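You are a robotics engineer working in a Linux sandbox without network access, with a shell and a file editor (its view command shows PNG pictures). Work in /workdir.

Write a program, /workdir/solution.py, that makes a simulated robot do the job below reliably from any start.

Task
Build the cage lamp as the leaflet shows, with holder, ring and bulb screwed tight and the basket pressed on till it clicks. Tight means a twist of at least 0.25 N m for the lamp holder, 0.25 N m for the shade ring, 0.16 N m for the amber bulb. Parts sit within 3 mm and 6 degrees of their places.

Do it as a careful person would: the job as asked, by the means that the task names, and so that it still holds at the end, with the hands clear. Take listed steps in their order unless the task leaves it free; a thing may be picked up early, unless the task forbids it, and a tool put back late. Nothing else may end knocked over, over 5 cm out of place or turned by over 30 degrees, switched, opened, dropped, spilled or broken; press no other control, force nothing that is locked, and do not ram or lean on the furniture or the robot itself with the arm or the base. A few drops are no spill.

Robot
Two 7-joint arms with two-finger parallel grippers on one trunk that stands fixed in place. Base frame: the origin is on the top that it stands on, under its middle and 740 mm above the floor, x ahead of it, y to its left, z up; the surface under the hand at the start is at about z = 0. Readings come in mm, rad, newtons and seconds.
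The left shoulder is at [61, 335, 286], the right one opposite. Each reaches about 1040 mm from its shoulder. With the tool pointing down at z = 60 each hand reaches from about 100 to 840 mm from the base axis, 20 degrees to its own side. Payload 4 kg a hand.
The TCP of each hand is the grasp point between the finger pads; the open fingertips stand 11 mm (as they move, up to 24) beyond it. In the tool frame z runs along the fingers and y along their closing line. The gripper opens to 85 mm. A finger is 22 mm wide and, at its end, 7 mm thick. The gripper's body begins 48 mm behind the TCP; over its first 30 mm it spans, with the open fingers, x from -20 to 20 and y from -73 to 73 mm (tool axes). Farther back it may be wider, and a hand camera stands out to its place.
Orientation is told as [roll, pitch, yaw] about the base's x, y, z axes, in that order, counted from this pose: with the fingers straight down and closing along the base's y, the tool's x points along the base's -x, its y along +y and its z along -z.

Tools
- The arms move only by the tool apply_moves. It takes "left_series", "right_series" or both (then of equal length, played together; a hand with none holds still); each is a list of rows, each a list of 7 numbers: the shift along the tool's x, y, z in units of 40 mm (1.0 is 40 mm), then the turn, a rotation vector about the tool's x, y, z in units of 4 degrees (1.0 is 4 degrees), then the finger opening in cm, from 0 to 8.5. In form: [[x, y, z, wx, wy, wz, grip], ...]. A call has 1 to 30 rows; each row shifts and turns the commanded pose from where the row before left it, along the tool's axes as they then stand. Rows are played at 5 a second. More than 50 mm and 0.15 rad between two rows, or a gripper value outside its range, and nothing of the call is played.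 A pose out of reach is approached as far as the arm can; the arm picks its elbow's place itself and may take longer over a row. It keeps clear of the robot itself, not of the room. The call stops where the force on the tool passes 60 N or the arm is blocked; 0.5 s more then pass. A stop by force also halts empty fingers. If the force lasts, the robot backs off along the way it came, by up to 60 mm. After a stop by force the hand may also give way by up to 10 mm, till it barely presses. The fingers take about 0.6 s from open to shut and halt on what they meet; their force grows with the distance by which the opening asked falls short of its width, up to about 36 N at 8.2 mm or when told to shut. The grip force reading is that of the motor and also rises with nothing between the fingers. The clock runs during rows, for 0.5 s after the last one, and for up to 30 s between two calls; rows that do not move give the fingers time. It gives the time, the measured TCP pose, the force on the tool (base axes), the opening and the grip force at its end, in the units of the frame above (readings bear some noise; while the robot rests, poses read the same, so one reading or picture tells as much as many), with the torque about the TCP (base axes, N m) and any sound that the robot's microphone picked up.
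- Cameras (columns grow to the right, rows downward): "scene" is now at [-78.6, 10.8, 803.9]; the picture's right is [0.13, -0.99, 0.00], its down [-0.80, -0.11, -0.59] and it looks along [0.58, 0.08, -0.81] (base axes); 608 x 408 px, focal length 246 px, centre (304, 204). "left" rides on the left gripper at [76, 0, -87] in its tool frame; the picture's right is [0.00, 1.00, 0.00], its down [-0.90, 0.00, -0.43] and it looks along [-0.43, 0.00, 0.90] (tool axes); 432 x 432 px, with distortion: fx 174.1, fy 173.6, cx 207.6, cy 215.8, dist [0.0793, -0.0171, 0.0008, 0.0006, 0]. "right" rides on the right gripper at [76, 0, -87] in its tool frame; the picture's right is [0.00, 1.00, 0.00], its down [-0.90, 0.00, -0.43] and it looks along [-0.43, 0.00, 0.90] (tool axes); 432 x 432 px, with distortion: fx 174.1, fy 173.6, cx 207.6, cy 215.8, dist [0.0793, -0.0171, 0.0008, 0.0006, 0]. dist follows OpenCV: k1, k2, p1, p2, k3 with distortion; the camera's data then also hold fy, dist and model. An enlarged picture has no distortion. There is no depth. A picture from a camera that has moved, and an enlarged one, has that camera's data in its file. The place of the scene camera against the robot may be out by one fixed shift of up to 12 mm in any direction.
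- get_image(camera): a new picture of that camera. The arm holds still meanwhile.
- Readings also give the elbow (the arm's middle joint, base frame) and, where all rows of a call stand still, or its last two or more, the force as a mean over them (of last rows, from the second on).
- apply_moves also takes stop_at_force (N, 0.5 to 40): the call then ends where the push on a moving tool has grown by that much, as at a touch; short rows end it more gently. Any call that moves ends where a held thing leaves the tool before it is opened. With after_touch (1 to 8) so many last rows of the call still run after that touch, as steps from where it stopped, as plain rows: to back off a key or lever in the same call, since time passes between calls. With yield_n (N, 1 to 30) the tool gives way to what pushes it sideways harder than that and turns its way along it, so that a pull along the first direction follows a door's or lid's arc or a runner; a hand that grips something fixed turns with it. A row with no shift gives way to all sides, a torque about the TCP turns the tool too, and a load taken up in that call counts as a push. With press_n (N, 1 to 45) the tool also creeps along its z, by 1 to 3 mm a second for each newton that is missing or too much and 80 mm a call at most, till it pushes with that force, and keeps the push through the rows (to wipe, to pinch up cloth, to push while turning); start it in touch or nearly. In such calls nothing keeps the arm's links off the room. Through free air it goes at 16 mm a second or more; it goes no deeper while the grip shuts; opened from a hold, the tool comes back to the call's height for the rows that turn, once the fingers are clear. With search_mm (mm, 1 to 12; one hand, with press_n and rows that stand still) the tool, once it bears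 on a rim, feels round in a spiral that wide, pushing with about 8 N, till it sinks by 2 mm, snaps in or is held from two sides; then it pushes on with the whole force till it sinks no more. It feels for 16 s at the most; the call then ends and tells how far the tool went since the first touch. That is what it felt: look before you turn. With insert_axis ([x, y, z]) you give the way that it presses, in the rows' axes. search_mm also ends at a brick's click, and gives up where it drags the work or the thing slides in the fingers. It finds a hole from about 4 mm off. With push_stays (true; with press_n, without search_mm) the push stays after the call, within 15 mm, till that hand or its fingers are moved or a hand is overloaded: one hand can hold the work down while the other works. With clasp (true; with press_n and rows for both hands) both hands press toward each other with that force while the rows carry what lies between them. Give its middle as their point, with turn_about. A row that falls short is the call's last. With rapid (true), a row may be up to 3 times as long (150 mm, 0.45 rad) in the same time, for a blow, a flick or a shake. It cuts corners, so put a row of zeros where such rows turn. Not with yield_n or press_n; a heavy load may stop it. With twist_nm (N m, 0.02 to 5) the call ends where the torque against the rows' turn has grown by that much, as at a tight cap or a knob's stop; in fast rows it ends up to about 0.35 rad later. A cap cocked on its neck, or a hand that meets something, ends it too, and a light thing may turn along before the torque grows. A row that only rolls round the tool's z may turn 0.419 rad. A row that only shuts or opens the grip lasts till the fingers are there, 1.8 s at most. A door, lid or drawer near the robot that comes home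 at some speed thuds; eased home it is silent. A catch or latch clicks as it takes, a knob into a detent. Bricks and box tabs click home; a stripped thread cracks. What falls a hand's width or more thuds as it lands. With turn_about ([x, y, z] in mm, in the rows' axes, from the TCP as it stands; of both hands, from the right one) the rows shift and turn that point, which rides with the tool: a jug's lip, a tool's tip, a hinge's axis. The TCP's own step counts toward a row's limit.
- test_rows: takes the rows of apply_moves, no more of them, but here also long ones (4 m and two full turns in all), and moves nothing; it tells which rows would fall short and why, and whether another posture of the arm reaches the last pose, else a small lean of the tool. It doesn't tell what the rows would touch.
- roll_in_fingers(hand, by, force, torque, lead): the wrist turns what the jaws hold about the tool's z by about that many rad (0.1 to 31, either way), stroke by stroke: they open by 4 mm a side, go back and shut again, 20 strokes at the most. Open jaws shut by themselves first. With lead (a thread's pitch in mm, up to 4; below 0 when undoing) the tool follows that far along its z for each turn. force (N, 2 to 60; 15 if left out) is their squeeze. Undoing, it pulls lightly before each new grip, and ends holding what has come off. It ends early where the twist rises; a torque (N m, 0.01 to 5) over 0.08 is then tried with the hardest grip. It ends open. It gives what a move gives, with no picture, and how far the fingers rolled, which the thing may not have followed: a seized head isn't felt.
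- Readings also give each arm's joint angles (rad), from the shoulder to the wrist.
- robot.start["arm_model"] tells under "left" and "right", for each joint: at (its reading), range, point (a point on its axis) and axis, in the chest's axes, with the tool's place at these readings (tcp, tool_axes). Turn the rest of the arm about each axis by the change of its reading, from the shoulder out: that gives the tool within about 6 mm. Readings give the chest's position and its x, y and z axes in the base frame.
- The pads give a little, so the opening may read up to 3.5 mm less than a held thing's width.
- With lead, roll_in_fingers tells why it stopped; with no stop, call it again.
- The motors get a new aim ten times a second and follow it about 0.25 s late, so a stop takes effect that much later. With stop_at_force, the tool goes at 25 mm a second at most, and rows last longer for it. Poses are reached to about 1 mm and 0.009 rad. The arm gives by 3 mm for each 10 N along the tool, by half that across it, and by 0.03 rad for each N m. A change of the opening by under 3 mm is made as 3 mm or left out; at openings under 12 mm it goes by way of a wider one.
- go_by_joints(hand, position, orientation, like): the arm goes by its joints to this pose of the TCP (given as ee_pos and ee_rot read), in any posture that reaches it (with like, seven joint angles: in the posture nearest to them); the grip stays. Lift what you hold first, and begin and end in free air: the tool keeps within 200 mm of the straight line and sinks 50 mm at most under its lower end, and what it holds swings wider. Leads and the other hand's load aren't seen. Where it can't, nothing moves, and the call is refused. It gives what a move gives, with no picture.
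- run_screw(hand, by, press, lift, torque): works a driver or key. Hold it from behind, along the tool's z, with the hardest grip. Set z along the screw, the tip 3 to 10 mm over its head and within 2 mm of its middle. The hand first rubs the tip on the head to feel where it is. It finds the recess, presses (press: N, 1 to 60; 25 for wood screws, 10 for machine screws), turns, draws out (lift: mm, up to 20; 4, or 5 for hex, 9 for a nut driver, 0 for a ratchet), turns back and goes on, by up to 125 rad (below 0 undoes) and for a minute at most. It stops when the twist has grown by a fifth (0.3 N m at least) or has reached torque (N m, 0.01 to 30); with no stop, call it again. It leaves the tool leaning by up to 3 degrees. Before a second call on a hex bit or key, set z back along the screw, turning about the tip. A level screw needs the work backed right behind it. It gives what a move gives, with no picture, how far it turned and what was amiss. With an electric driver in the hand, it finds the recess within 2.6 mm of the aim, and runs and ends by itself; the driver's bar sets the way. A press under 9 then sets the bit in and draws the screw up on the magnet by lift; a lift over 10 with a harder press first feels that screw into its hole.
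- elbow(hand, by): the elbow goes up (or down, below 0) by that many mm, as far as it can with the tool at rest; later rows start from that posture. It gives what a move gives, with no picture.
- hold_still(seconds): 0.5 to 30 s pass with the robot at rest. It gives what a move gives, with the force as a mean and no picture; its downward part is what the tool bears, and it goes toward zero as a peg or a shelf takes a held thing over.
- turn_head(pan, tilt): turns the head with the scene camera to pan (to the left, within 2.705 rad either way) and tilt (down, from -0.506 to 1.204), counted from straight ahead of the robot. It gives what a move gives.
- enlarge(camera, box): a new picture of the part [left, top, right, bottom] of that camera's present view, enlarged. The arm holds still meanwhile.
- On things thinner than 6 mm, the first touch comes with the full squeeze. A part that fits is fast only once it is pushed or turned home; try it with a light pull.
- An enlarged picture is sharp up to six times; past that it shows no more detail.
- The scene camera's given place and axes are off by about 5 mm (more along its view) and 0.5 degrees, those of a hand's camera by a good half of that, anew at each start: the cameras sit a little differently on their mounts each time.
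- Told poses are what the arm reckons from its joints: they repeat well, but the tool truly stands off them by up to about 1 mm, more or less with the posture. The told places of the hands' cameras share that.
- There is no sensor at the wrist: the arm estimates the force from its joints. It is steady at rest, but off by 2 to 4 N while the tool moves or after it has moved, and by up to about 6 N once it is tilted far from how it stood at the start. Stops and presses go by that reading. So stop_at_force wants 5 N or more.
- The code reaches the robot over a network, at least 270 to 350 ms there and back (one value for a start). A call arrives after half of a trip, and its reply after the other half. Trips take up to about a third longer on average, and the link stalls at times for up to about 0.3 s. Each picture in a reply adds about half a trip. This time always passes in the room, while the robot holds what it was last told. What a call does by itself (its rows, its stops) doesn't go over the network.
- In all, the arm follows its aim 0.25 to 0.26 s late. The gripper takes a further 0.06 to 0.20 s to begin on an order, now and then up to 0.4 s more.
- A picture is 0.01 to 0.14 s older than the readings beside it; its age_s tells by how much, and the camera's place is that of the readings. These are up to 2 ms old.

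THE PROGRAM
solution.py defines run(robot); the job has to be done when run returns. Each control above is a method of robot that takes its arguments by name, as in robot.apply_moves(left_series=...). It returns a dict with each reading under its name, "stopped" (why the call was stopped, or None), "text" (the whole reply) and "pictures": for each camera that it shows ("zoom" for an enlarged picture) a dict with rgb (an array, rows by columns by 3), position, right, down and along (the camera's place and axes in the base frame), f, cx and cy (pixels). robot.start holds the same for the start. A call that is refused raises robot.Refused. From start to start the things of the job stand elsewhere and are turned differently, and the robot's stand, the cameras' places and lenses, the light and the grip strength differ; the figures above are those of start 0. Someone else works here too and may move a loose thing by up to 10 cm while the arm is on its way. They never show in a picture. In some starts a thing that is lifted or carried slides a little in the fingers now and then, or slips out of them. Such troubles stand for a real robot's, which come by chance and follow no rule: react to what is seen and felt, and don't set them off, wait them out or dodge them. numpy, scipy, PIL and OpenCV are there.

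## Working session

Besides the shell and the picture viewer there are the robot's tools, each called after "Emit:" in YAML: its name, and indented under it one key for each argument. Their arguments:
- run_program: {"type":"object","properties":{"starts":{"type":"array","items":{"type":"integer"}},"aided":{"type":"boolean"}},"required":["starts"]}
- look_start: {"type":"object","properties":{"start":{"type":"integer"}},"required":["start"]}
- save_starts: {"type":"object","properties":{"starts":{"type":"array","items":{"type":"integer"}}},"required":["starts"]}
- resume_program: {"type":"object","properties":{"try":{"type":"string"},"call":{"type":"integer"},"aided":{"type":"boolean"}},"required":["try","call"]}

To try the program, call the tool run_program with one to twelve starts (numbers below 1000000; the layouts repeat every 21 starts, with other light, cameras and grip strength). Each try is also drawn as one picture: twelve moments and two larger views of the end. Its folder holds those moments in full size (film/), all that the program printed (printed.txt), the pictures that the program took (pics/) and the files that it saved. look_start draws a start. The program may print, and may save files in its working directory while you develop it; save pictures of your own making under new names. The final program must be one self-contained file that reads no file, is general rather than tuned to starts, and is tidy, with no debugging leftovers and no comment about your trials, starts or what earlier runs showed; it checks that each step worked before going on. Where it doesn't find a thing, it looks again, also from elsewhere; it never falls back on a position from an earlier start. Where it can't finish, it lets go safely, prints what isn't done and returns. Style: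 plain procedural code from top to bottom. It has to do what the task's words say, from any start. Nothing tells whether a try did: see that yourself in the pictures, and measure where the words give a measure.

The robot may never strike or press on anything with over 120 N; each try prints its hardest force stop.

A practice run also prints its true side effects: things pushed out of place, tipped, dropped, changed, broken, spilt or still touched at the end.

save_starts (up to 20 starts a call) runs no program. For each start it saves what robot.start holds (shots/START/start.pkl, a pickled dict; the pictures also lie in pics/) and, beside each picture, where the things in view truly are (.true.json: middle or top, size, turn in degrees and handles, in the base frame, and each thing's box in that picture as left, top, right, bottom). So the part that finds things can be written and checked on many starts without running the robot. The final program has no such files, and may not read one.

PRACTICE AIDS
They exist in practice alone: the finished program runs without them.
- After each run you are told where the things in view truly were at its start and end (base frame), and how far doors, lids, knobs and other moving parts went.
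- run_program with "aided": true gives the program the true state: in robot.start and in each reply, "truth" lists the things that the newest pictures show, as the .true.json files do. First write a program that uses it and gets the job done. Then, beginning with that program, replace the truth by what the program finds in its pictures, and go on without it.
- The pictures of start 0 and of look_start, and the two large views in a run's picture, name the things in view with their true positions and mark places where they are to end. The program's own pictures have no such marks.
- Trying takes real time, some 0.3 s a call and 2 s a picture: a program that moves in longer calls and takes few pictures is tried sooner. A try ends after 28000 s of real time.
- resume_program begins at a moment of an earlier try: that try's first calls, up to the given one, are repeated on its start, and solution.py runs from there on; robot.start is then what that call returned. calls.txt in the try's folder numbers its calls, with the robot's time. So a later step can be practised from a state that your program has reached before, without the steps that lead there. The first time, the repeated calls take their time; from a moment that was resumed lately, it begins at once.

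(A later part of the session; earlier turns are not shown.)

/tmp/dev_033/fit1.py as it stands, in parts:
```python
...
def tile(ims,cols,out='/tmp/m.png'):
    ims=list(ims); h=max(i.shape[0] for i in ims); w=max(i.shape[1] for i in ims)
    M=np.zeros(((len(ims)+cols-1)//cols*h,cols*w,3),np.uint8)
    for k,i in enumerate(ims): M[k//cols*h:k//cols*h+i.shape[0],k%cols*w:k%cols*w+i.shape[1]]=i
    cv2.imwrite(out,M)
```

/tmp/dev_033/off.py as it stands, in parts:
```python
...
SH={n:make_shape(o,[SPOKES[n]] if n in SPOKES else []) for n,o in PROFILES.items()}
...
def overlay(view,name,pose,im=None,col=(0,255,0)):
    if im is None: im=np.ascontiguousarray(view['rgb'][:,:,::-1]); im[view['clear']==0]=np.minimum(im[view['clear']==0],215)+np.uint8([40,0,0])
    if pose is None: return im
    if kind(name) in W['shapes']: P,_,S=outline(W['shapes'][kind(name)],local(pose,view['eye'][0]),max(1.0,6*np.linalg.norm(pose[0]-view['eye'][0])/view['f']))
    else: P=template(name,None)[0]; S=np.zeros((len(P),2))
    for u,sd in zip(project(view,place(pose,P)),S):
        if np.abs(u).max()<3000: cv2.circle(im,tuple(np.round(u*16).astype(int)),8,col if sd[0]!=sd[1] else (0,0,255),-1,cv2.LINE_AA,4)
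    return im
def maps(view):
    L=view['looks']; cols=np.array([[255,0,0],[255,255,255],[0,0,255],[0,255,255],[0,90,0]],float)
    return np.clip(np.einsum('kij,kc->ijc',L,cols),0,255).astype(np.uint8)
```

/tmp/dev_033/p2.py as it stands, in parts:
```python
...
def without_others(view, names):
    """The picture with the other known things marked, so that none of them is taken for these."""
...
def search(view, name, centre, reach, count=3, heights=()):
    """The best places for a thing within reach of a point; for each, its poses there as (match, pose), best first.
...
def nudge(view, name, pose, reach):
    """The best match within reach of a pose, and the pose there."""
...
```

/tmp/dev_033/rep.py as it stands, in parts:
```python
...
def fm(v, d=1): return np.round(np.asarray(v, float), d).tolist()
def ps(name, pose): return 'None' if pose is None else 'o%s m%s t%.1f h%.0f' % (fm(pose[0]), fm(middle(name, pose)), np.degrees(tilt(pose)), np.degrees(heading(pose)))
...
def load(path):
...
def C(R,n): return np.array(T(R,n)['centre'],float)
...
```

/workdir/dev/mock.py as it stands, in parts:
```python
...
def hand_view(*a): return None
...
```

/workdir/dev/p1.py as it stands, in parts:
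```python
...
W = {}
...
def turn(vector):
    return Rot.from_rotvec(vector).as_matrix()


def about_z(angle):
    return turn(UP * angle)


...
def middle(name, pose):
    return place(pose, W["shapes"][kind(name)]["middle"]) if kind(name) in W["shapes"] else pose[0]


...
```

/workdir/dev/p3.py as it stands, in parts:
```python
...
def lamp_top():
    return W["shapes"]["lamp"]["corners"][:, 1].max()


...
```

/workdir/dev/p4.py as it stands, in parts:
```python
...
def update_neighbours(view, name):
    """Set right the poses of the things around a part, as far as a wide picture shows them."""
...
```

```bash
cd /workdir; for s in 253 262; do echo "=== $s"; awk '/^> mount basket/{p=1} p' runs/036_start$s/log.txt | grep -v "^> measure\|^> plan_take" | cut -c1-215 | head -$([ $s = 253 ] && echo 36 || echo 120) | grep -v "^= measure"; done
```

```text
=== 253
> mount basket call 468
> take basket call 468
= plan_take basket  left [423.8, 321.2, 119.8] z[0.0, 0.0, -1.0] w44/24 lean0
  469 t922 apply l 1 [582.9, 3.1, 290.4] [0.1, -0.4, 174.4] F [2.8, -1.2, 0.2] Mz -0.17 w 44.5 0.0  E [315.0, 162.0, 576.0]  
  470 t926 go_by l  [423.3, 321.6, 209.4] [0.1, -0.1, 179.9] F [3.1, 0.9, -1.1] Mz -0.14 w 44.5 0.1 [0.01, 0.25, -0.0, 1.91, -0.0, 0.98, -0.02] E [163.0, 334.0, 694.0]  
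= locate left basket R064_locate True o[431.1, 319.2, 11.2] m[430.8, 319.1, 63.2] t0.4 h-151 TRUE basket [431.0, 319.0, 61.0] y89.0 t0
= plan_take basket  left [430.4, 319.0, 126.5] z[0.01, 0.0, -1.0] w44/24 lean0
  473 t944 go_by l  [429.7, 319.0, 216.0] [-0.2, 0.4, 148.9] F [1.4, 0.3, -0.3] Mz -0.13 w 44.5 0.0 [-0.01, 0.25, -0.05, 1.89, 0.01, 1.0, 0.5] E [163.0, 337.0, 694.0]  
= locate left basket R065_locate True o[431.3, 319.0, 11.0] m[431.0, 319.0, 63.0] t0.4 h-151 TRUE basket [431.0, 319.0, 61.0] y89.0 t0
= plan_take basket  left [430.6, 319.1, 126.3] z[0.01, -0.0, -1.0] w44/24 lean0
  476 t961 apply l 1 [429.6, 319.0, 216.0] [-0.1, 0.4, 149.0] F [1.7, 0.2, -0.3] Mz -0.13 w 44.5 0.1  E [163.0, 337.0, 694.0]  
  477 t963 apply l 3 [430.6, 319.2, 171.1] [-0.1, 0.3, 149.0] F [4.6, -3.0, -0.5] Mz -0.06 w 44.5 0.1  E [191.0, 337.0, 686.0]  
  478 t966 apply l 10 [430.3, 319.0, 126.4] [-0.1, 0.4, 149.0] F [3.3, 0.4, 1.8] Mz -0.14 w 44.5 0.0 [-0.01, 0.4, -0.04, 2.03, 0.03, 0.7, 0.49] E [223.0, 337.0, 674.0]  
= see_in_hand left basket R066_see_in_hand was [0.1, -0.3, 115.4] now [-0.1, -0.1, 115.3] d0.0 world o[431.1, 318.9, 11.1] m[430.8, 319.0, 63.1] t0.3 h-31 TRUE basket [431.0, 319.0, 61.0] y89.0 t0
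  480 t968 apply l 1 [430.6, 319.0, 126.0] [-0.1, 0.4, 149.0] F [3.5, -1.6, 1.8] Mz -0.1 w 23.2 32.9  E [224.0, 337.0, 673.0]  
  481 t971 apply l 8 [430.9, 319.3, 146.5] [-0.2, 0.4, 149.0] F [4.6, 0.5, -2.7] Mz -0.1 w 23.2 32.6  E [208.0, 337.0, 680.0]  
  482 t973 apply l 5 [430.6, 319.3, 186.7] [-0.1, 0.4, 149.0] F [4.8, 0.9, -2.1] Mz -0.19 w 23.2 32.7  E [180.0, 337.0, 689.0]  
= see_in_hand left basket R067_see_in_hand was [-0.1, -0.1, 115.3] now [-0.2, 0.2, 114.9] d0.0 world o[431.1, 319.1, 71.8] m[430.8, 319.1, 123.8] t0.3 h-31 TRUE basket [430.0, 319.0, 122.0] y89.0 t0
> put_on left call 483
  484 t977 go_by l  [430.5, 319.2, 357.8] [-0.2, 0.4, 149.5] F [1.8, -0.9, 0.0] Mz -0.19 w 22.7 32.7 [-0.02, 0.13, -0.05, 1.55, 0.0, 1.45, 0.5] E [116.0, 336.0, 703.0]  
~ heard thud
  485 t980 go_by l  [579.9, 89.8, 377.5] [-0.7, 0.1, 159.3] F [4.1, 0.0, -1.5] Mz -0.04 w 0.0 23.4 [0.4, 0.69, -0.11, 0.64, 0.09, 1.82, -0.11] E [309.0, 231.0, 610.0] stopped (left hand): the held thing left the too
!! put_on the basket slipped out of the fingers
> get_clear call 485
> take basket call 485
= plan_take basket  None
> look_over basket call 485
~ heard thud, thud
  486 t982 apply l 1 [580.1, 91.9, 378.5] [-0.7, 0.2, 159.4] F [5.3, -0.9, 0.3] Mz -0.16 w 70.0 0.0  E [308.0, 232.0, 611.0]  {'heard': 'thud, thud'}
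  487 t985 go_by l  [569.7, 101.7, 207.6] [0.1, -0.1, 134.8] F [2.7, -1.2, -0.6] Mz -0.14 w 70.0 0.1 [0.33, 0.68, -0.17, 1.22, 0.11, 1.26, 0.29] E [311.0, 250.0, 614.0]  
=== 262
> mount basket call 476
> take basket call 476
= plan_take basket  left [685.0, 248.3, 119.8] z[0.0, 0.0, -1.0] w44/24 lean0
  477 t970 apply l 1 [439.9, 36.9, 290.0] [-0.2, -0.2, 84.4] F [0.5, -0.3, -1.0] Mz -0.06 w 44.0 0.1  E [254.0, 283.0, 657.0]  
  478 t973 go_by l  [685.0, 248.7, 209.3] [0.3, 0.0, 119.8] F [1.2, -1.4, -0.1] Mz 0.04 w 44.0 0.0 [0.11, 0.86, -0.04, 0.84, 0.02, 1.45, 0.91] E [379.0, 299.0, 559.0]  
= locate left basket R064_locate True o[668.7, 243.8, 10.8] m[668.5, 244.0, 62.8] t0.2 h171 TRUE basket [669.0, 244.0, 61.0] y50.0 t0
= plan_take basket  left [668.4, 244.2, 126.1] z[0.0, -0.0, -1.0] w44/24 lean0
  482 t996 apply l 3 [668.3, 244.8, 216.1] [-0.3, 0.3, 110.5] F [-0.4, -2.3, -1.1] Mz -0.05 w 44.0 0.1  E [362.0, 303.0, 578.0]  
  483 t998 apply l 3 [667.6, 243.7, 170.7] [-0.2, 0.2, 110.6] F [0.4, -1.0, 1.1] Mz 0.07 w 44.0 0.1  E [370.0, 303.0, 569.0]  
  484 t1001 apply l 9 [668.6, 243.8, 125.5] [-0.1, 0.2, 110.6] F [0.2, -0.8, 0.1] Mz 0.01 w 44.0 0.2  E [382.0, 302.0, 555.0]  
= see_in_hand left basket R065_see_in_hand was [-0.4, 0.1, 114.7] now [0.0, 0.3, 114.5] d0.2 world o[668.7, 243.4, 11.0] m[668.7, 243.6, 63.0] t0.2 h-69 TRUE basket [669.0, 244.0, 61.0] y50.0 t0
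  486 t1004 apply l 1 [668.4, 243.7, 126.0] [-0.2, 0.3, 110.6] F [-0.4, -1.1, 1.2] Mz 0.08 w 23.2 32.1  E [382.0, 302.0, 555.0]  
  487 t1006 apply l 8 [668.1, 243.8, 143.3] [-0.2, 0.3, 110.6] F [1.2, -1.7, 1.2] Mz -0.22 w 0.0 24.2  E [377.0, 303.0, 561.0] stopped in row 7 (left hand): the held thing left the tool; the comman {'stopped in row 
!! take the basket slipped out of the fingers
> get_clear call 487
  488 t1007 apply l 1 [668.0, 243.8, 143.2] [-0.2, 0.3, 110.6] F [1.1, -1.7, 1.3] Mz -0.22 w 10.0 0.1  E [377.0, 303.0, 561.0]  
  489 t1009 apply l 7 [667.6, 244.0, 233.6] [-0.3, 0.3, 110.6] F [-1.5, -1.2, -0.3] Mz -0.11 w 10.0 0.0  E [359.0, 304.0, 581.0]  
> take basket call 489
= plan_take basket  left [668.5, 243.3, 115.3] z[0.0, 0.0, -1.0] w44/24 lean0
  490 t1011 apply l 1 [667.6, 243.9, 233.3] [-0.2, 0.3, 110.6] F [-1.1, -1.4, 0.1] Mz -0.14 w 44.0 0.1  E [360.0, 304.0, 580.0]  
  491 t1013 go_by l  [668.8, 243.1, 205.4] [-0.1, 0.2, 119.9] F [0.3, -1.9, -1.4] Mz -0.02 w 44.0 0.2 [0.12, 0.82, -0.05, 0.95, 0.04, 1.38, 0.89] E [364.0, 299.0, 575.0]  
= locate left basket R066_locate True o[668.3, 243.9, 10.8] m[668.2, 244.1, 62.8] t0.3 h170 TRUE basket [668.0, 244.0, 61.0] y50.0 t0
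= plan_take basket  left [668.1, 244.4, 126.2] z[0.0, -0.0, -1.0] w44/24 lean0
  494 t1029 apply l 3 [668.1, 244.5, 216.6] [-0.1, 0.2, 110.0] F [0.4, -1.3, 0.1] Mz -0.19 w 44.0 0.1  E [363.0, 305.0, 577.0]  
  495 t1031 apply l 3 [667.9, 244.6, 170.1] [0.0, 0.1, 110.0] F [-0.1, -1.0, -0.1] Mz 0.08 w 44.0 0.0  E [372.0, 305.0, 568.0]  
  496 t1034 apply l 10 [668.1, 244.3, 125.6] [0.0, 0.1, 110.0] F [-0.7, 0.6, 0.2] Mz 0.04 w 44.0 0.1 [0.1, 0.88, -0.09, 1.09, 0.07, 1.18, 1.04] E [383.0, 304.0, 554.0]  
= see_in_hand left basket R067_see_in_hand was [0.2, -0.1, 114.8] now [0.4, 0.1, 114.8] d0.2 world o[668.2, 243.7, 10.8] m[668.3, 243.9, 62.8] t0.2 h-70 TRUE basket [668.0, 244.0, 61.0] y50.0 t0
  498 t1037 apply l 1 [668.3, 244.4, 126.3] [-0.1, 0.2, 109.6] F [-1.2, -0.6, 1.5] Mz 0.08 w 23.2 32.0  E [383.0, 305.0, 555.0]  
  499 t1039 apply l 8 [667.9, 244.9, 146.3] [-0.1, 0.2, 109.6] F [-0.1, -2.6, -3.4] Mz -0.12 w 23.2 32.3  E [377.0, 305.0, 561.0]  
  500 t1041 apply l 5 [668.0, 244.4, 186.0] [-0.1, 0.2, 109.6] F [0.6, -1.0, -3.0] Mz -0.17 w 23.2 31.9  E [368.0, 306.0, 571.0]  
= see_in_hand left basket R068_see_in_hand was [0.4, 0.1, 114.8] now [0.2, 0.6, 114.8] d0.2 world o[667.9, 243.7, 71.2] m[668.0, 243.9, 123.2] t0.2 h-71 TRUE basket [668.0, 244.0, 121.0] y50.0 t0
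> put_on left call 501
  502 t1046 go_by l  [667.7, 244.4, 358.1] [-0.2, 0.3, 111.1] F [0.6, -0.2, -3.2] Mz -0.14 w 23.2 31.9 [0.12, 0.85, -0.09, 0.39, 0.07, 1.9, 1.05] E [373.0, 298.0, 565.0]  
  503 t1049 go_by l  [440.1, 36.5, 357.8] [-0.4, 0.0, 63.6] F [0.2, -1.0, -0.3] Mz -0.08 w 22.8 32.0 [0.49, 0.42, -0.28, 1.18, 0.11, 1.55, 1.29] E [212.0, 256.0, 671.0]  
= see_in_hand left basket R069_see_in_hand was [0.2, 0.6, 114.8] now [0.3, 0.2, 119.0] d0.3 world o[440.6, 35.9, 238.8] m[440.5, 36.1, 290.8] t0.2 h-117 TRUE basket [440.0, 36.0, 289.0] y2.0 t0
= locate_lamp left R070_locate_lamp o[440.0, 37.1, 0.0] m[440.0, 37.1, 118.8] t0.0 h59 TRUE lamp [440.0, 36.0, 45.0] y-120.0 t0
  506 t1052 apply l 2 [440.4, 36.8, 362.1] [-0.4, 0.0, 58.5] F [-0.3, -1.8, -1.3] Mz -0.16 w 22.8 31.7  E [213.0, 257.0, 671.0]  
  507 t1056 apply l 11 [440.2, 37.0, 279.7] [-0.4, 0.0, 58.6] F [-0.1, -0.9, -1.6] Mz 0.1 w 22.8 31.7 [0.46, 0.45, -0.3, 1.39, 0.13, 1.31, 1.35] E [224.0, 255.0, 666.0]  
  508 t1057 apply l 4 [439.9, 36.9, 273.4] [-0.4, 0.0, 58.6] F [1.5, -1.8, 1.4] Mz -0.04 w 22.8 31.8  E [225.0, 254.0, 665.0] stopped in row 4 (left hand): the force on the tool changed by as much {'stopped in row 4
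  509 t1062 apply l 18 [440.3, 37.2, 361.7] [-0.4, 0.0, 58.6] F [0.6, -1.8, 0.0] Mz -0.04 w 0.0 22.6 [0.47, 0.42, -0.31, 1.17, 0.13, 1.56, 1.36] E [214.0, 259.0, 671.0] stopped in row 18 (left hand): the held thing 
!! put_on the basket slipped out of the fingers
> get_clear call 509
~ moved cage lamp leaflet [295.0, 234.0, 133.0] 49.0 -> [279.0, 247.0, 133.0] 45.0 t 0
  510 t1063 apply l 1 [440.2, 37.3, 361.6] [-0.4, 0.0, 58.6] F [0.4, -1.5, 0.2] Mz -0.05 w 10.0 0.1  E [214.0, 258.0, 671.0]  
  511 t1066 apply l 7 [439.6, 37.9, 451.7] [-0.4, 0.0, 58.6] F [0.6, -2.0, -1.7] Mz -0.14 w 10.0 0.0  E [222.0, 247.0, 665.0]  
> take basket call 511
= plan_take basket  left [440.7, 36.6, 332.9] z[0.0, 0.0, -1.0] w44/24 lean0
  512 t1067 apply l 1 [439.6, 38.0, 451.9] [-0.4, 0.0, 58.6] F [0.5, -2.1, -1.0] Mz -0.15 w 44.0 0.2  E [222.0, 247.0, 665.0]  
  513 t1069 go_by l  [440.9, 36.6, 423.6] [-0.2, 0.0, 60.0] F [-0.4, -0.9, -0.5] Mz -0.06 w 44.0 0.0 [0.49, 0.44, -0.31, 0.94, 0.13, 1.78, 1.35] E [219.0, 251.0, 667.0]  
= locate left basket R071_locate True o[303.6, 49.4, 110.6] m[284.3, 74.8, 69.5] t142.2 h-86 TRUE basket [285.0, 75.0, 68.0] y166.0 t142
= plan_take basket  None
= plan_take basket  left [225.6, 17.7, 149.9] z[-0.37, 0.49, -0.79] w24/4 lean180
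  519 t1123 apply l 1 [440.9, 36.2, 423.1] [-0.2, 0.0, 59.9] F [-0.2, -0.2, -1.0] Mz -0.01 w 24.0 0.1  E [219.0, 251.0, 667.0]  
  520 t1128 go_by l  [258.9, -26.0, 221.3] [19.5, -33.0, 94.2] F [0.0, -1.4, 1.2] Mz -0.14 w 24.0 0.1 [0.85, 0.83, -0.35, 1.13, 0.1, 1.86, 0.21] E [269.0, 101.0, 570.0]  
= locate left basket R072_locate True o[304.8, 48.6, 110.3] m[285.3, 74.0, 69.3] t141.9 h-85 TRUE basket [285.0, 75.0, 68.0] y166.0 t142
= plan_take basket  None
= plan_take basket  left [227.0, 16.4, 149.7] z[-0.38, 0.49, -0.79] w24/4 lean180
  525 t1156 apply l 1 [260.8, -28.1, 220.9] [19.5, -33.4, 94.7] F [-0.4, -2.8, 0.5] Mz -0.19 w 24.0 0.1  E [270.0, 98.0, 567.0]  
  526 t1158 apply l 3 [243.8, -4.9, 184.5] [19.5, -33.4, 94.7] F [0.5, -0.5, 0.1] Mz 0.16 w 24.0 0.1  E [270.0, 107.0, 574.0]  
  527 t1161 apply l 9 [226.7, 16.7, 149.8] [19.5, -33.5, 94.7] F [0.2, -1.0, -1.3] Mz 0.04 w 24.0 0.0  E [271.0, 110.0, 576.0]  
= see_in_hand left basket R073_see_in_hand was [0.6, -91.6, 17.4] now [1.0, -91.5, 18.1] d0.1 world o[304.6, 48.6, 109.5] m[285.1, 74.1, 68.6] t141.9 h95 TRUE basket [285.0, 75.0, 68.0] y166.0 t142
  529 t1164 apply l 1 [226.7, 16.4, 150.2] [19.3, -33.4, 94.7] F [0.3, -0.9, -0.3] Mz 0.06 w 4.0 28.3  E [271.0, 110.0, 577.0]  
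  530 t1166 apply l 8 [226.9, 16.0, 169.4] [19.4, -33.4, 94.7] F [-0.3, -0.8, -0.8] Mz -0.12 w 0.0 26.0  E [266.0, 117.0, 585.0] stopped in row 8 (left hand): the held thing left the tool; the comman {'stopped in ro
!! take the basket slipped out of the fingers
> get_clear call 530
> take basket call 530
= plan_take basket  left [304.9, 47.8, 115.3] z[0.0, 0.0, -1.0] w44/24 lean0
  531 t1168 apply l 1 [226.8, 15.9, 169.2] [19.5, -33.4, 94.7] F [0.0, -0.6, -0.6] Mz -0.08 w 43.6 0.0  E [266.0, 117.0, 584.0]  
  532 t1172 go_by l  [304.7, 48.0, 205.3] [0.2, -0.1, 179.8] F [1.0, -1.8, 0.5] Mz -0.12 w 43.6 0.0 [0.57, 0.3, -0.35, 1.88, 0.12, 0.98, -0.97] E [164.0, 270.0, 689.0]  
= locate left basket R074_locate False o[304.9, 47.8, 0.0] m[304.9, 47.8, 52.0] t0.0 h0 TRUE basket [269.0, 71.0, 69.0] y158.0 t139
> look_over basket call 535
  536 t1212 apply l 1 [304.7, 47.9, 205.2] [0.2, -0.1, -179.8] F [0.1, -1.9, 0.2] Mz -0.12 w 70.8 0.0  E [164.0, 269.0, 689.0]  
  537 t1214 go_by l  [289.1, 47.8, 208.1] [0.2, -0.1, -179.8] F [-0.2, -0.9, -0.9] Mz -0.08 w 70.8 0.0 [0.6, 0.27, -0.36, 1.91, 0.11, 0.98, -1.0] E [155.0, 273.0, 692.0]  
= locate left basket R075_locate False o[304.9, 47.8, 0.0] m[304.9, 47.8, 52.0] t0.0 h0 TRUE basket [269.0, 71.0, 69.0] y158.0 t139
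  544 t1283 go_by l  [304.4, 44.4, 255.8] [-0.1, 0.0, -90.2] F [-0.8, -2.2, -0.4] Mz -0.12 w 70.8 0.1 [0.6, 0.24, -0.32, 1.78, 0.08, 1.14, -2.51] E [143.0, 280.0, 695.0]  
= locate left basket R076_locate False o[304.9, 47.8, 0.0] m[304.9, 47.8, 52.0] t0.0 h0 TRUE basket [269.0, 71.0, 69.0] y158.0 t139
  547 t1326 go_by l  [305.1, 39.7, 304.2] [0.0, -0.1, 90.0] F [-0.2, -2.4, 0.7] Mz -0.09 w 70.8 0.0 [0.53, 0.21, -0.42, 1.65, 0.09, 1.3, 0.61] E [138.0, 291.0, 698.0]  
= locate left basket R077_locate False o[304.9, 47.8, 0.0] m[304.9, 47.8, 52.0] t0.0 h0 TRUE basket [269.0, 71.0, 69.0] y158.0 t139
> seek basket call 554
  555 t1402 go_by l  [300.4, 520.1, 390.3] [0.1, 0.1, 179.9] F [-0.1, -0.7, -0.6] Mz -0.06 w 70.8 0.0 [-0.34, -0.03, 0.32, 1.62, 0.01, 1.55, 0.67] E [48.0, 332.0, 706.0]  
  566 t1426 go_by l  [314.6, -15.5, 300.6] [0.0, 0.0, 134.9] F [-0.6, -1.8, -1.1] Mz -0.01 w 70.8 0.1 [0.64, 0.33, -0.41, 1.51, 0.13, 1.33, -0.27] E [171.0, 255.0, 685.0]  
  568 t1443 go_by l  [571.0, 0.2, 300.3] [0.1, -0.2, -179.8] F [0.3, -1.4, 0.5] Mz 0.01 w 70.8 0.0 [0.52, 0.78, -0.14, 0.71, 0.1, 1.65, -0.62] E [320.0, 187.0, 584.0]  
  570 t1460 go_by l  [422.7, 300.2, 275.7] [0.1, -20.0, -180.0] F [-0.9, -1.5, 0.4] Mz -0.13 w 70.8 0.0 [0.02, 0.43, -0.06, 1.48, -0.0, 1.58, -0.08] E [233.0, 332.0, 669.0]  
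  572 t1477 go_by l  [368.7, -221.9, 281.9] [20.1, -0.2, 150.0] F [-1.3, -2.4, 0.1] Mz -0.03 w 70.8 0.1 [0.73, 0.74, -0.4, 0.96, -0.05, 1.32, -0.48] E [274.0, 146.0, 598.0]  
  574 t1494 go_by l  [571.0, 301.1, 300.8] [0.1, 0.0, 179.9] F [-1.8, -2.2, -1.4] Mz -0.12 w 70.8 0.1 [0.04, 0.5, -0.02, 1.22, 0.01, 1.42, -0.06] E [261.0, 327.0, 656.0]  
  576 t1511 go_by l  [518.2, -215.8, 287.4] [14.4, 13.9, 166.9] F [0.1, -0.5, -0.6] Mz -0.04 w 70.8 0.0 [0.75, 0.79, -0.25, 0.81, 0.13, 1.21, -0.66] E [283.0, 131.0, 582.0]  
  578 t1526 go_by l  [715.8, -0.6, 289.6] [-0.1, 20.1, 180.0] F [-1.8, -1.7, -2.3] Mz 0.07 w 70.8 0.1 [0.52, 0.9, -0.07, 0.57, 0.24, 1.38, -0.57] E [348.0, 171.0, 548.0]  
  580 t1544 go_by l  [727.7, 257.9, 289.5] [0.1, 20.1, -150.0] F [-0.1, -2.1, -0.7] Mz 0.03 w 70.8 0.0 [0.24, 0.71, 0.06, 0.93, 0.2, 1.23, -0.76] E [329.0, 270.0, 604.0]  
  582 t1561 go_by l  [721.0, -121.8, 230.1] [40.1, 0.1, -150.1] F [0.3, -2.3, 0.0] Mz -0.01 w 70.8 0.0 [0.35, 0.9, -0.28, 0.96, -0.23, 0.71, -0.85] E [371.0, 223.0, 548.0]  
!! seek the basket is nowhere to be seen
!! take the basket is nowhere to be seen
> get_clear call 583
> take basket call 583
> seek basket call 583
  584 t1580 go_by l  [299.7, 519.5, 390.4] [-0.1, 0.2, -179.8] F [-0.1, -1.5, 1.3] Mz -0.13 w 70.8 0.1 [-0.39, -0.03, 0.27, 1.62, 0.01, 1.55, 0.66] E [47.0, 331.0, 706.0]  
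  595 t1603 go_by r  [314.7, 15.3, 301.1] [0.0, -0.1, -135.2] F [0.8, -0.9, -1.0] Mz 0.18 w 22.8 0.1 [0.65, 0.33, -0.39, 1.51, 0.13, 1.33, -0.27] E [170.0, -253.0, 685.0]  
```

```bash
cd /workdir; awk '/^> mount holder/{p=1} /^> screw/{p=0} p' runs/036_start247/log.txt | grep -E "^= (plan_take|locate |put_on)|^!!|^> (set_down|take)" | cut -c1-190 | head -70
```

```text
> take holder call 169
= plan_take holder  None
= locate right holder R039_locate True o[898.5, -142.0, 17.8] m[922.0, -156.3, 27.3] t71.0 h-31 TRUE holder [921.0, -156.0, 27.0] y58.0 t71
= plan_take holder  right [929.3, -164.2, 42.5] z[0.6, -0.07, -0.8] w60/40 lean105
= locate right holder R040_locate True o[897.7, -141.5, 17.8] m[921.0, -156.2, 27.3] t71.0 h-32 TRUE holder [921.0, -156.0, 27.0] y58.0 t71
= plan_take holder  right [928.3, -164.2, 42.5] z[0.6, -0.08, -0.8] w60/40 lean105
= put_on None underside 78.6
> set_down right call 186
> take holder call 192
= plan_take holder  right [159.0, 87.0, 35.3] z[-0.01, -0.04, -1.0] w60/40 lean105
= locate right holder R043_locate True o[146.5, 44.6, 35.2] m[153.0, 71.7, 26.6] t107.0 h-104 TRUE holder [153.0, 72.0, 27.0] y173.0 t107
= plan_take holder  right [157.1, 88.7, 33.2] z[-0.01, -0.03, -1.0] w60/40 lean105
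= put_on None underside 96.7
> set_down right call 206
> take holder call 210
= plan_take holder  right [159.4, 87.1, 33.5] z[-0.0, -0.04, -1.0] w60/40 lean105
= locate right holder R046_locate True o[144.0, 43.2, 35.2] m[150.7, 70.3, 26.6] t107.0 h-104 TRUE holder [151.0, 70.0, 26.0] y177.0 t106
= plan_take holder  right [154.9, 87.3, 33.2] z[-0.01, -0.03, -1.0] w60/40 lean105
= put_on None underside 94.9
> set_down right call 224
> take holder call 228
= plan_take holder  right [159.1, 86.7, 33.5] z[-0.0, -0.03, -1.0] w60/40 lean105
= locate right holder R049_locate True o[152.1, 42.5, 35.4] m[156.8, 70.1, 27.4] t106.0 h-100 TRUE holder [157.0, 69.0, 26.0] y-179.0 t106
= plan_take holder  right [159.7, 87.2, 34.3] z[-0.0, -0.02, -1.0] w60/40 lean105
= put_on None underside 95.3
> set_down right call 242
> take holder call 246
= plan_take holder  right [159.3, 87.5, 33.7] z[-0.0, -0.04, -1.0] w60/40 lean105
= locate right holder R052_locate True o[151.7, 42.4, 35.2] m[156.5, 69.9, 26.6] t107.0 h-100 TRUE holder [157.0, 69.0, 26.0] y-180.0 t106
= plan_take holder  right [159.4, 87.1, 33.2] z[-0.01, -0.03, -1.0] w60/40 lean105
= put_on None underside 95.4
> set_down right call 260
> take holder call 264
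= plan_take holder  right [158.5, 86.9, 33.4] z[-0.01, -0.04, -1.0] w60/40 lean105
= locate right holder R055_locate True o[151.1, 41.6, 35.2] m[155.6, 69.1, 26.6] t107.0 h-99 TRUE holder [156.0, 69.0, 26.0] y-179.0 t106
= plan_take holder  right [158.4, 86.4, 33.2] z[-0.01, -0.03, -1.0] w60/40 lean105
= put_on None underside 95.4
> set_down right call 278
> take holder call 282
= plan_take holder  right [158.8, 86.7, 33.7] z[-0.0, -0.04, -1.0] w60/40 lean105
= locate right holder R058_locate True o[151.8, 42.2, 35.7] m[156.1, 69.9, 27.7] t106.0 h-99 TRUE holder [156.0, 69.0, 26.0] y-179.0 t106
= plan_take holder  right [158.8, 87.0, 34.6] z[-0.0, -0.02, -1.0] w60/40 lean105
= put_on None underside 95.3
> set_down right call 293
> take holder call 297
= plan_take holder  right [159.2, 87.6, 33.5] z[-0.0, -0.03, -1.0] w60/40 lean105
= locate right holder R061_locate True o[151.9, 43.1, 35.4] m[156.3, 70.8, 27.4] t105.9 h-99 TRUE holder [156.0, 70.0, 26.0] y-179.0 t106
= plan_take holder  right [159.1, 87.9, 34.3] z[-0.0, -0.02, -1.0] w60/40 lean105
= put_on None underside 121.4
> set_down right call 311
> take holder call 315
= plan_take holder  right [140.1, 78.4, 61.4] z[-0.06, -0.25, -0.97] w60/40 lean105
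= locate right holder R064_locate True o[163.4, 64.2, 17.8] m[137.1, 72.5, 27.3] t71.0 h162 TRUE holder [137.0, 72.0, 27.0] y-130.0 t71
= plan_take holder  right [121.8, 77.4, 44.9] z[-0.07, 0.02, -1.0] w60/40 lean75
= put_on None underside 78.4
> set_down right call 326
> take holder call 332
= plan_take holder  right [338.1, -28.1, 59.3] z[0.0, 0.0, -1.0] w60/40 lean0
= locate right holder R067_locate True o[338.2, -27.2, 0.0] m[338.2, -27.2, 29.2] t0.0 h0 TRUE holder [338.0, -27.0, 29.0] y173.0 t0
= plan_take holder  right [338.2, -27.2, 58.8] z[0.0, 0.0, -1.0] w60/40 lean0
= put_on 60.0 underside 86.1
```

```bash
cd /workdir; cat dev/rep.py; cat /tmp/t2.py; ls runs/036_start262/R07*; for f in runs/0[23]*/log.txt; do awk '/^> mount basket/{p=1} p&&/force on the tool changed/{n++} p&&/^= put_on/{printf "%s:%d ", $5, n}' $f; done; echo
```

```text
# offline replay of recorded perception calls
exec(open('/workdir/dev/off.py').read()); exec(open('/workdir/dev/p3.py').read()); exec(open('/workdir/dev/p4.py').read())
def fm(v, d=1): return np.round(np.asarray(v, float), d).tolist()
def ps(name, pose): return 'None' if pose is None else 'o%s m%s t%.1f h%.0f' % (fm(pose[0]), fm(middle(name, pose)), np.degrees(tilt(pose)), np.degrees(heading(pose)))
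Q=[]; VIEWS=[]; _LS={}
def call(control,**a):
    c,args,r=Q.pop(0) if len(Q)>1 else Q[0]
    r=dict(r)
    if 'pictures' in r: r['pictures']={k:dict(p,rgb=cv2.imdecode(p['rgb'],1)) for k,p in r['pictures'].items()}
    if 'left_ee_pos' in r: W['now']=r
    return r
_prep=prepare
def prepare(v,*a):
    v=_prep(v,*a); VIEWS.append(v); return v
def load(path):
    R=pickle.load(open(path,'rb')); W.clear(); W.update(R['W']); W.setdefault('last',{}); W['shapes']=dict(SH); o,w=W.pop('lamp shape')
    n0=len(PROFILES['lamp']); key=len(o)
    if key not in _LS:
        for n in STEPS:
            if len(W['shapes']['lamp']['outlines'])>=len(o): break
            keep=dict(W['poses']); add_to_lamp(n); W['poses']=keep
        _LS[key]=W['shapes']['lamp']
    W['shapes']['lamp']=_LS[key]
    Q[:]=R['calls']; VIEWS.clear(); return R
def T(R,n): return R['truth'].get(NAMES[n])
def C(R,n): return np.array(T(R,n)['centre'],float)
def recs(run,pat='*'): return sorted(glob.glob(f'/workdir/runs/{run}/R[0-9]*_{pat}.pkl'))
def loadW(path):
    d=pickle.load(open(path,'rb')); W.clear(); W.update(d); W.setdefault('last',{}); W['shapes']=dict(SH); W['shapes']['lamp']=make_shape(*W.pop('lamp shape'))
exec(open('/workdir/dev/rep.py').read())
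_fit=fit; FITS=[]
def fit(*a,**k):
    r=_fit(*a,**k); FITS.append(r); return r
ims=[]
for f in sys.argv[1:]:
    R=load(f'/workdir/runs/{f}_see_in_hand.pkl'); FITS.clear(); o=see_in_hand(*R['args']); v=VIEWS[-1]; n=R['args'][1]
    print(f,T(R,n))
    for s,p in FITS: print('   %.3f %.3f'%(s,scores(v,n,[p],np.zeros((1,3)))[0,0]),ps(n,p))
    ims.append(overlay(v,n,compose(tool(R['args'][0]),o or R['args'][2])))
tile(ims,3)
runs/036_start262/R070_locate_lamp.pkl
runs/036_start262/R071_locate.pkl
runs/036_start262/R072_locate.pkl
runs/036_start262/R073_see_in_hand.pkl
runs/036_start262/R074_locate.pkl
runs/036_start262/R075_locate.pkl
runs/036_start262/R076_locate.pkl
runs/036_start262/R077_locate.pkl
151.0:1 150.8:1 151.2:1 150.5:1 152.2:1 152.0:1 151.3:1 151.8:1 150.7:1 151.0:1 152.0:1 151.1:1 150.7:1 151.6:1 151.8:1 151.5:1 151.4:1 152.1:1 151.7:1 150.7:1 151.8:1 151.0:1 151.4:1 151.2:1 152.1:1 152.3:1 151.7:1 152.6:1 152.0:1 151.5:1 150.8:1 151.6:1 150.5:1 151.3:1 152.3:1 150.6:1 151.7:1 150.9:1 151.4:1 150.8:1 151.2:1 150.3:1 150.9:1 151.2:1 150.8:1 151.6:1 150.8:1 150.9:1 151.4:1 151.4:1 151.0:1 151.3:1 151.2:1 151.0:1 151.8:1 152.6:2 150.9:1 151.0:1 151.1:1 152.1:1 150.6:1 152.1:1 151.1:1 151.5:1 151.7:1 151.2:1 
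```

View /workdir/runs/036_start262/film.png

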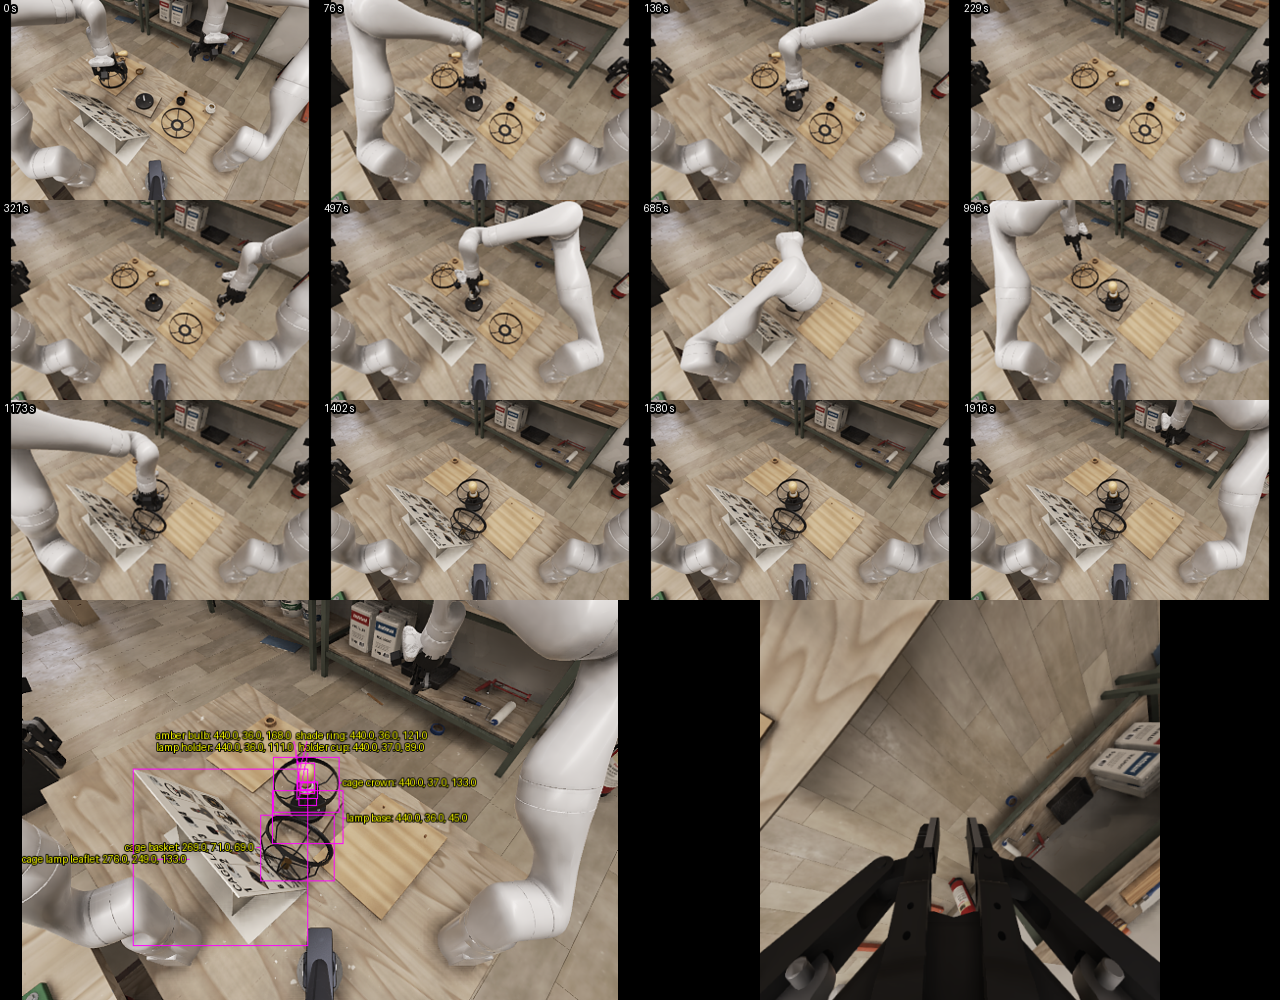

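```bash
cd /workdir; export OMP_NUM_THREADS=1 OPENBLAS_NUM_THREADS=1; cat > /tmp/b1.py <<'EOF'
exec(open('/workdir/dev/rep.py').read())
ims=[]
for k in (74,75,76,77):
    R=load('/workdir/runs/036_start262/R%03d_locate.pkl'%k); wide=hand_view('left'); n='basket'
    ax=about_z(np.radians(-85))@turn([0,np.radians(139),0]); tp=(C(R,n)-ax@SH[n]['middle'],ax)
    c=middle(n,W['poses'][n]); update_neighbours(wide,n)
    print(k,'true match',nudge(without_others(wide,(n,'lamp')),n,tp,12)[0],'leaflet',fm(W['poses']['leaflet'][0]))
    for hs in ((),np.arange(40,lamp_top()+70,25)):
        t0=time.time(); print('  ',[('%.2f'%v,ps(n,p)[-42:]) for (v,p),*_ in search(wide,n,c,150,3,hs)],round(time.time()-t0))
    ims.append(overlay(without_others(wide,(n,'lamp')),n,tp)); ims.append(maps(wide))
tile(ims,4); cv2.imwrite('/tmp/m.png',cv2.resize(cv2.imread('/tmp/m.png'),None,fx=.75,fy=.75))
EOF
python3 /tmp/b1.py; grep -A14 "^> take basket call 530" runs/036_start262/log.txt | grep "= measure" | cut -c1-150;  grep "= measure basket" runs/036_start262/log.txt | tail -22 | cut -c1-120
for p in stem cup holder crown ring bulb; do echo -n "$p: "; for f in runs/03*/log.txt; do awk -v P="$p" '/^> mount/{p=($3==P)} p&&/^= put_on [0-9]/{print $5}' $f; done | sort -n | awk '{a[NR]=$1} END{print a[1],a[2],a[int(NR/2)],a[NR-1],a[NR],NR}'; done
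```

```text
74 true match -0.07561846786075167 leaflet [305.0, 239.8, 0.0]
   [('0.32', '.2, 97.7] m[248.2, -43.8, 97.7] t90.0 h-90'), ('0.22', '0.7, 97.7] m[286.5, 49.5, 97.7] t90.0 h105'), ('0.21', '5.7, 97.7] m[256.5, 34.5, 97.7] t90.0 h105')] 10
   [('0.23', '.7, 49.0] m[263.2, 24.5, 40.0] t100.0 h-90'), ('0.12', '1.8, 74.0] m[346.5, 46.2, 65.0] t100.0 h30'), ('0.09', '.2, 49.0] m[343.2, 67.8, 40.0] t100.0 h-30')] 19
75 true match -0.03442435330814786 leaflet [305.0, 239.8, 0.0]
   [('0.28', '4, 106.5] m[283.2, 57.8, 57.0] t162.0 h105'), ('0.28', '1, 97.7] m[234.9, -22.2, 97.7] t90.0 h-105'), ('0.05', '39.5, 97.7] m[164.9, 84.5, 97.7] t90.0 h60')] 9
   [('0.45', '2, 49.0] m[229.9, 41.2, 40.0] t100.0 h-120'), ('0.39', '.1, 104.8] m[266.5, 46.2, 65.0] t140.0 h60'), ('0.23', '3.4, 0.2] m[299.9, 24.5, 40.0] t40.0 h-120')] 18
76 true match 0.2673336265200661 leaflet [305.0, 239.8, 0.0]
   [('0.19', '6.4, 97.7] m[296.5, -3.8, 97.7] t90.0 h-75'), ('0.17', '.6, 97.7] m[298.2, 66.2, 97.7] t90.0 h-165'), ('0.14', '.2, 97.7] m[191.5, 11.2, 97.7] t90.0 h-120')] 10
   [('0.22', '7.2, 0.2] m[404.9, 156.2, 40.0] t40.0 h120'), ('0.17', '9, 156.0] m[383.2, 139.5, 165.0] t80.0 h30'), ('0.12', '.9, 56.0] m[378.2, 139.5, 65.0] t80.0 h150')] 18
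77 true match -0.051431404749552406 leaflet [305.0, 239.8, 0.0]
   [('0.40', '2, 106.5] m[286.5, 47.8, 57.0] t162.0 h135'), ('0.36', '4.4, 97.7] m[323.2, 97.8, 97.7] t90.0 h165'), ('0.26', '1.0, 97.7] m[311.5, 74.5, 97.7] t90.0 h165')] 8
   [('0.47', '51.7, -8.9] m[268.2, 69.5, 40.0] t20.0 h90'), ('0.40', '34.4, 25.2] m[276.5, 67.8, 65.0] t40.0 h90'), ('0.19', '.8, 141.1] m[414.9, 96.2, 190.0] t20.0 h60')] 17
= measure basket False  0.25 o[285.2, 56.6, 102.0] m[299.2, 48.8, 52.5] t162.0 h109
= measure basket False  0.14 o[248.2, 9.7, 97.6] m[248.3, -42.2, 96.1] t91.6 h22
= measure basket False  0.23 o[327.3, 48.5, 0.7] m[323.9, 49.5, 52.6] t3.9 h-168
= measure basket False  1.14 o[668.3, 243.9, 10.8] m[668.2, 244.1, 62.8] t0.3 h170
= measure basket False  0.17 o[440.0, 38.1, 213.3] m[440.4, 38.7, 265.3] t0.9 h97
= measure basket False  0.41 o[296.6, 61.4, 111.4] m[301.8, 49.1, 61.1] t165.1 h110
= measure basket True  0.55 o[296.7, 58.8, 99.7] m[298.5, 71.3, 150.2] t14.1 h85
= measure basket True  0.90 o[303.6, 49.4, 110.6] m[284.3, 74.8, 69.5] t142.2 h-86
= measure basket False  0.81 o[304.8, 48.6, 110.3] m[285.3, 74.0, 69.3] t141.9 h-85
= measure basket False  0.35 o[304.3, 91.6, 9.0] m[304.3, 91.6, 61.0] t0.0 h12
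= measure basket False  0.19 o[299.9, -5.2, 9.0] m[299.9, -5.2, 61.0] t0.0 h11
= measure basket False  0.25 o[285.2, 56.6, 102.0] m[299.2, 48.8, 52.5] t162.0 h109
= measure basket False  0.14 o[248.2, 9.7, 97.6] m[248.3, -42.2, 96.1] t91.6 h22
= measure basket False  0.23 o[327.3, 48.5, 0.7] m[323.9, 49.5, 52.6] t3.9 h-168
= measure basket False  0.38 o[280.1, 73.2, 102.0] m[279.7, 57.2, 52.5] t162.0 h89
= measure basket False  0.20 o[247.7, 30.8, 99.8] m[234.5, -19.4, 96.2] t94.0 h30
= measure basket True  0.27 o[228.6, 19.2, 84.4] m[227.7, 52.1, 44.2] t140.7 h-124
= measure basket True  0.51 o[285.2, 31.0, 98.8] m[264.8, 62.0, 62.2] t134.6 h-101
= measure basket False  0.31 o[304.1, 48.8, 9.0] m[304.1, 48.8, 61.0] t0.0 h3
= measure basket False  0.50 o[272.6, 57.0, 111.0] m[288.1, 60.9, 61.5] t162.0 h146
= measure basket False  0.55 o[270.7, 57.1, 114.0] m[289.0, 60.8, 65.5] t159.0 h163
= measure basket False  0.15 o[376.4, 84.4, 109.1] m[326.5, 98.0, 104.3] t95.3 h-97
= measure basket False  0.16 o[363.5, 57.1, 106.2] m[313.5, 70.9, 102.2] t94.5 h-81
= measure basket True  0.44 o[268.0, 50.5, 5.4] m[267.5, 70.8, 53.3] t22.9 h94
= measure basket True  0.79 o[295.3, 44.5, 105.9] m[270.3, 70.0, 68.0] t136.7 h-97
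stem: 42.2 42.7 43.3 44.0 44.2 32
cup: 78.2 78.7 79.2 80.5 80.7 32
holder: 85.6 85.9 86.6 87.4 87.5 32
crown: 108.9 109.5 112.0 113.6 113.6 33
ring: 122.8 123.1 123.6 124.5 124.5 32
bulb: 128.3 128.4 129.4 131.3 132.7 31
```

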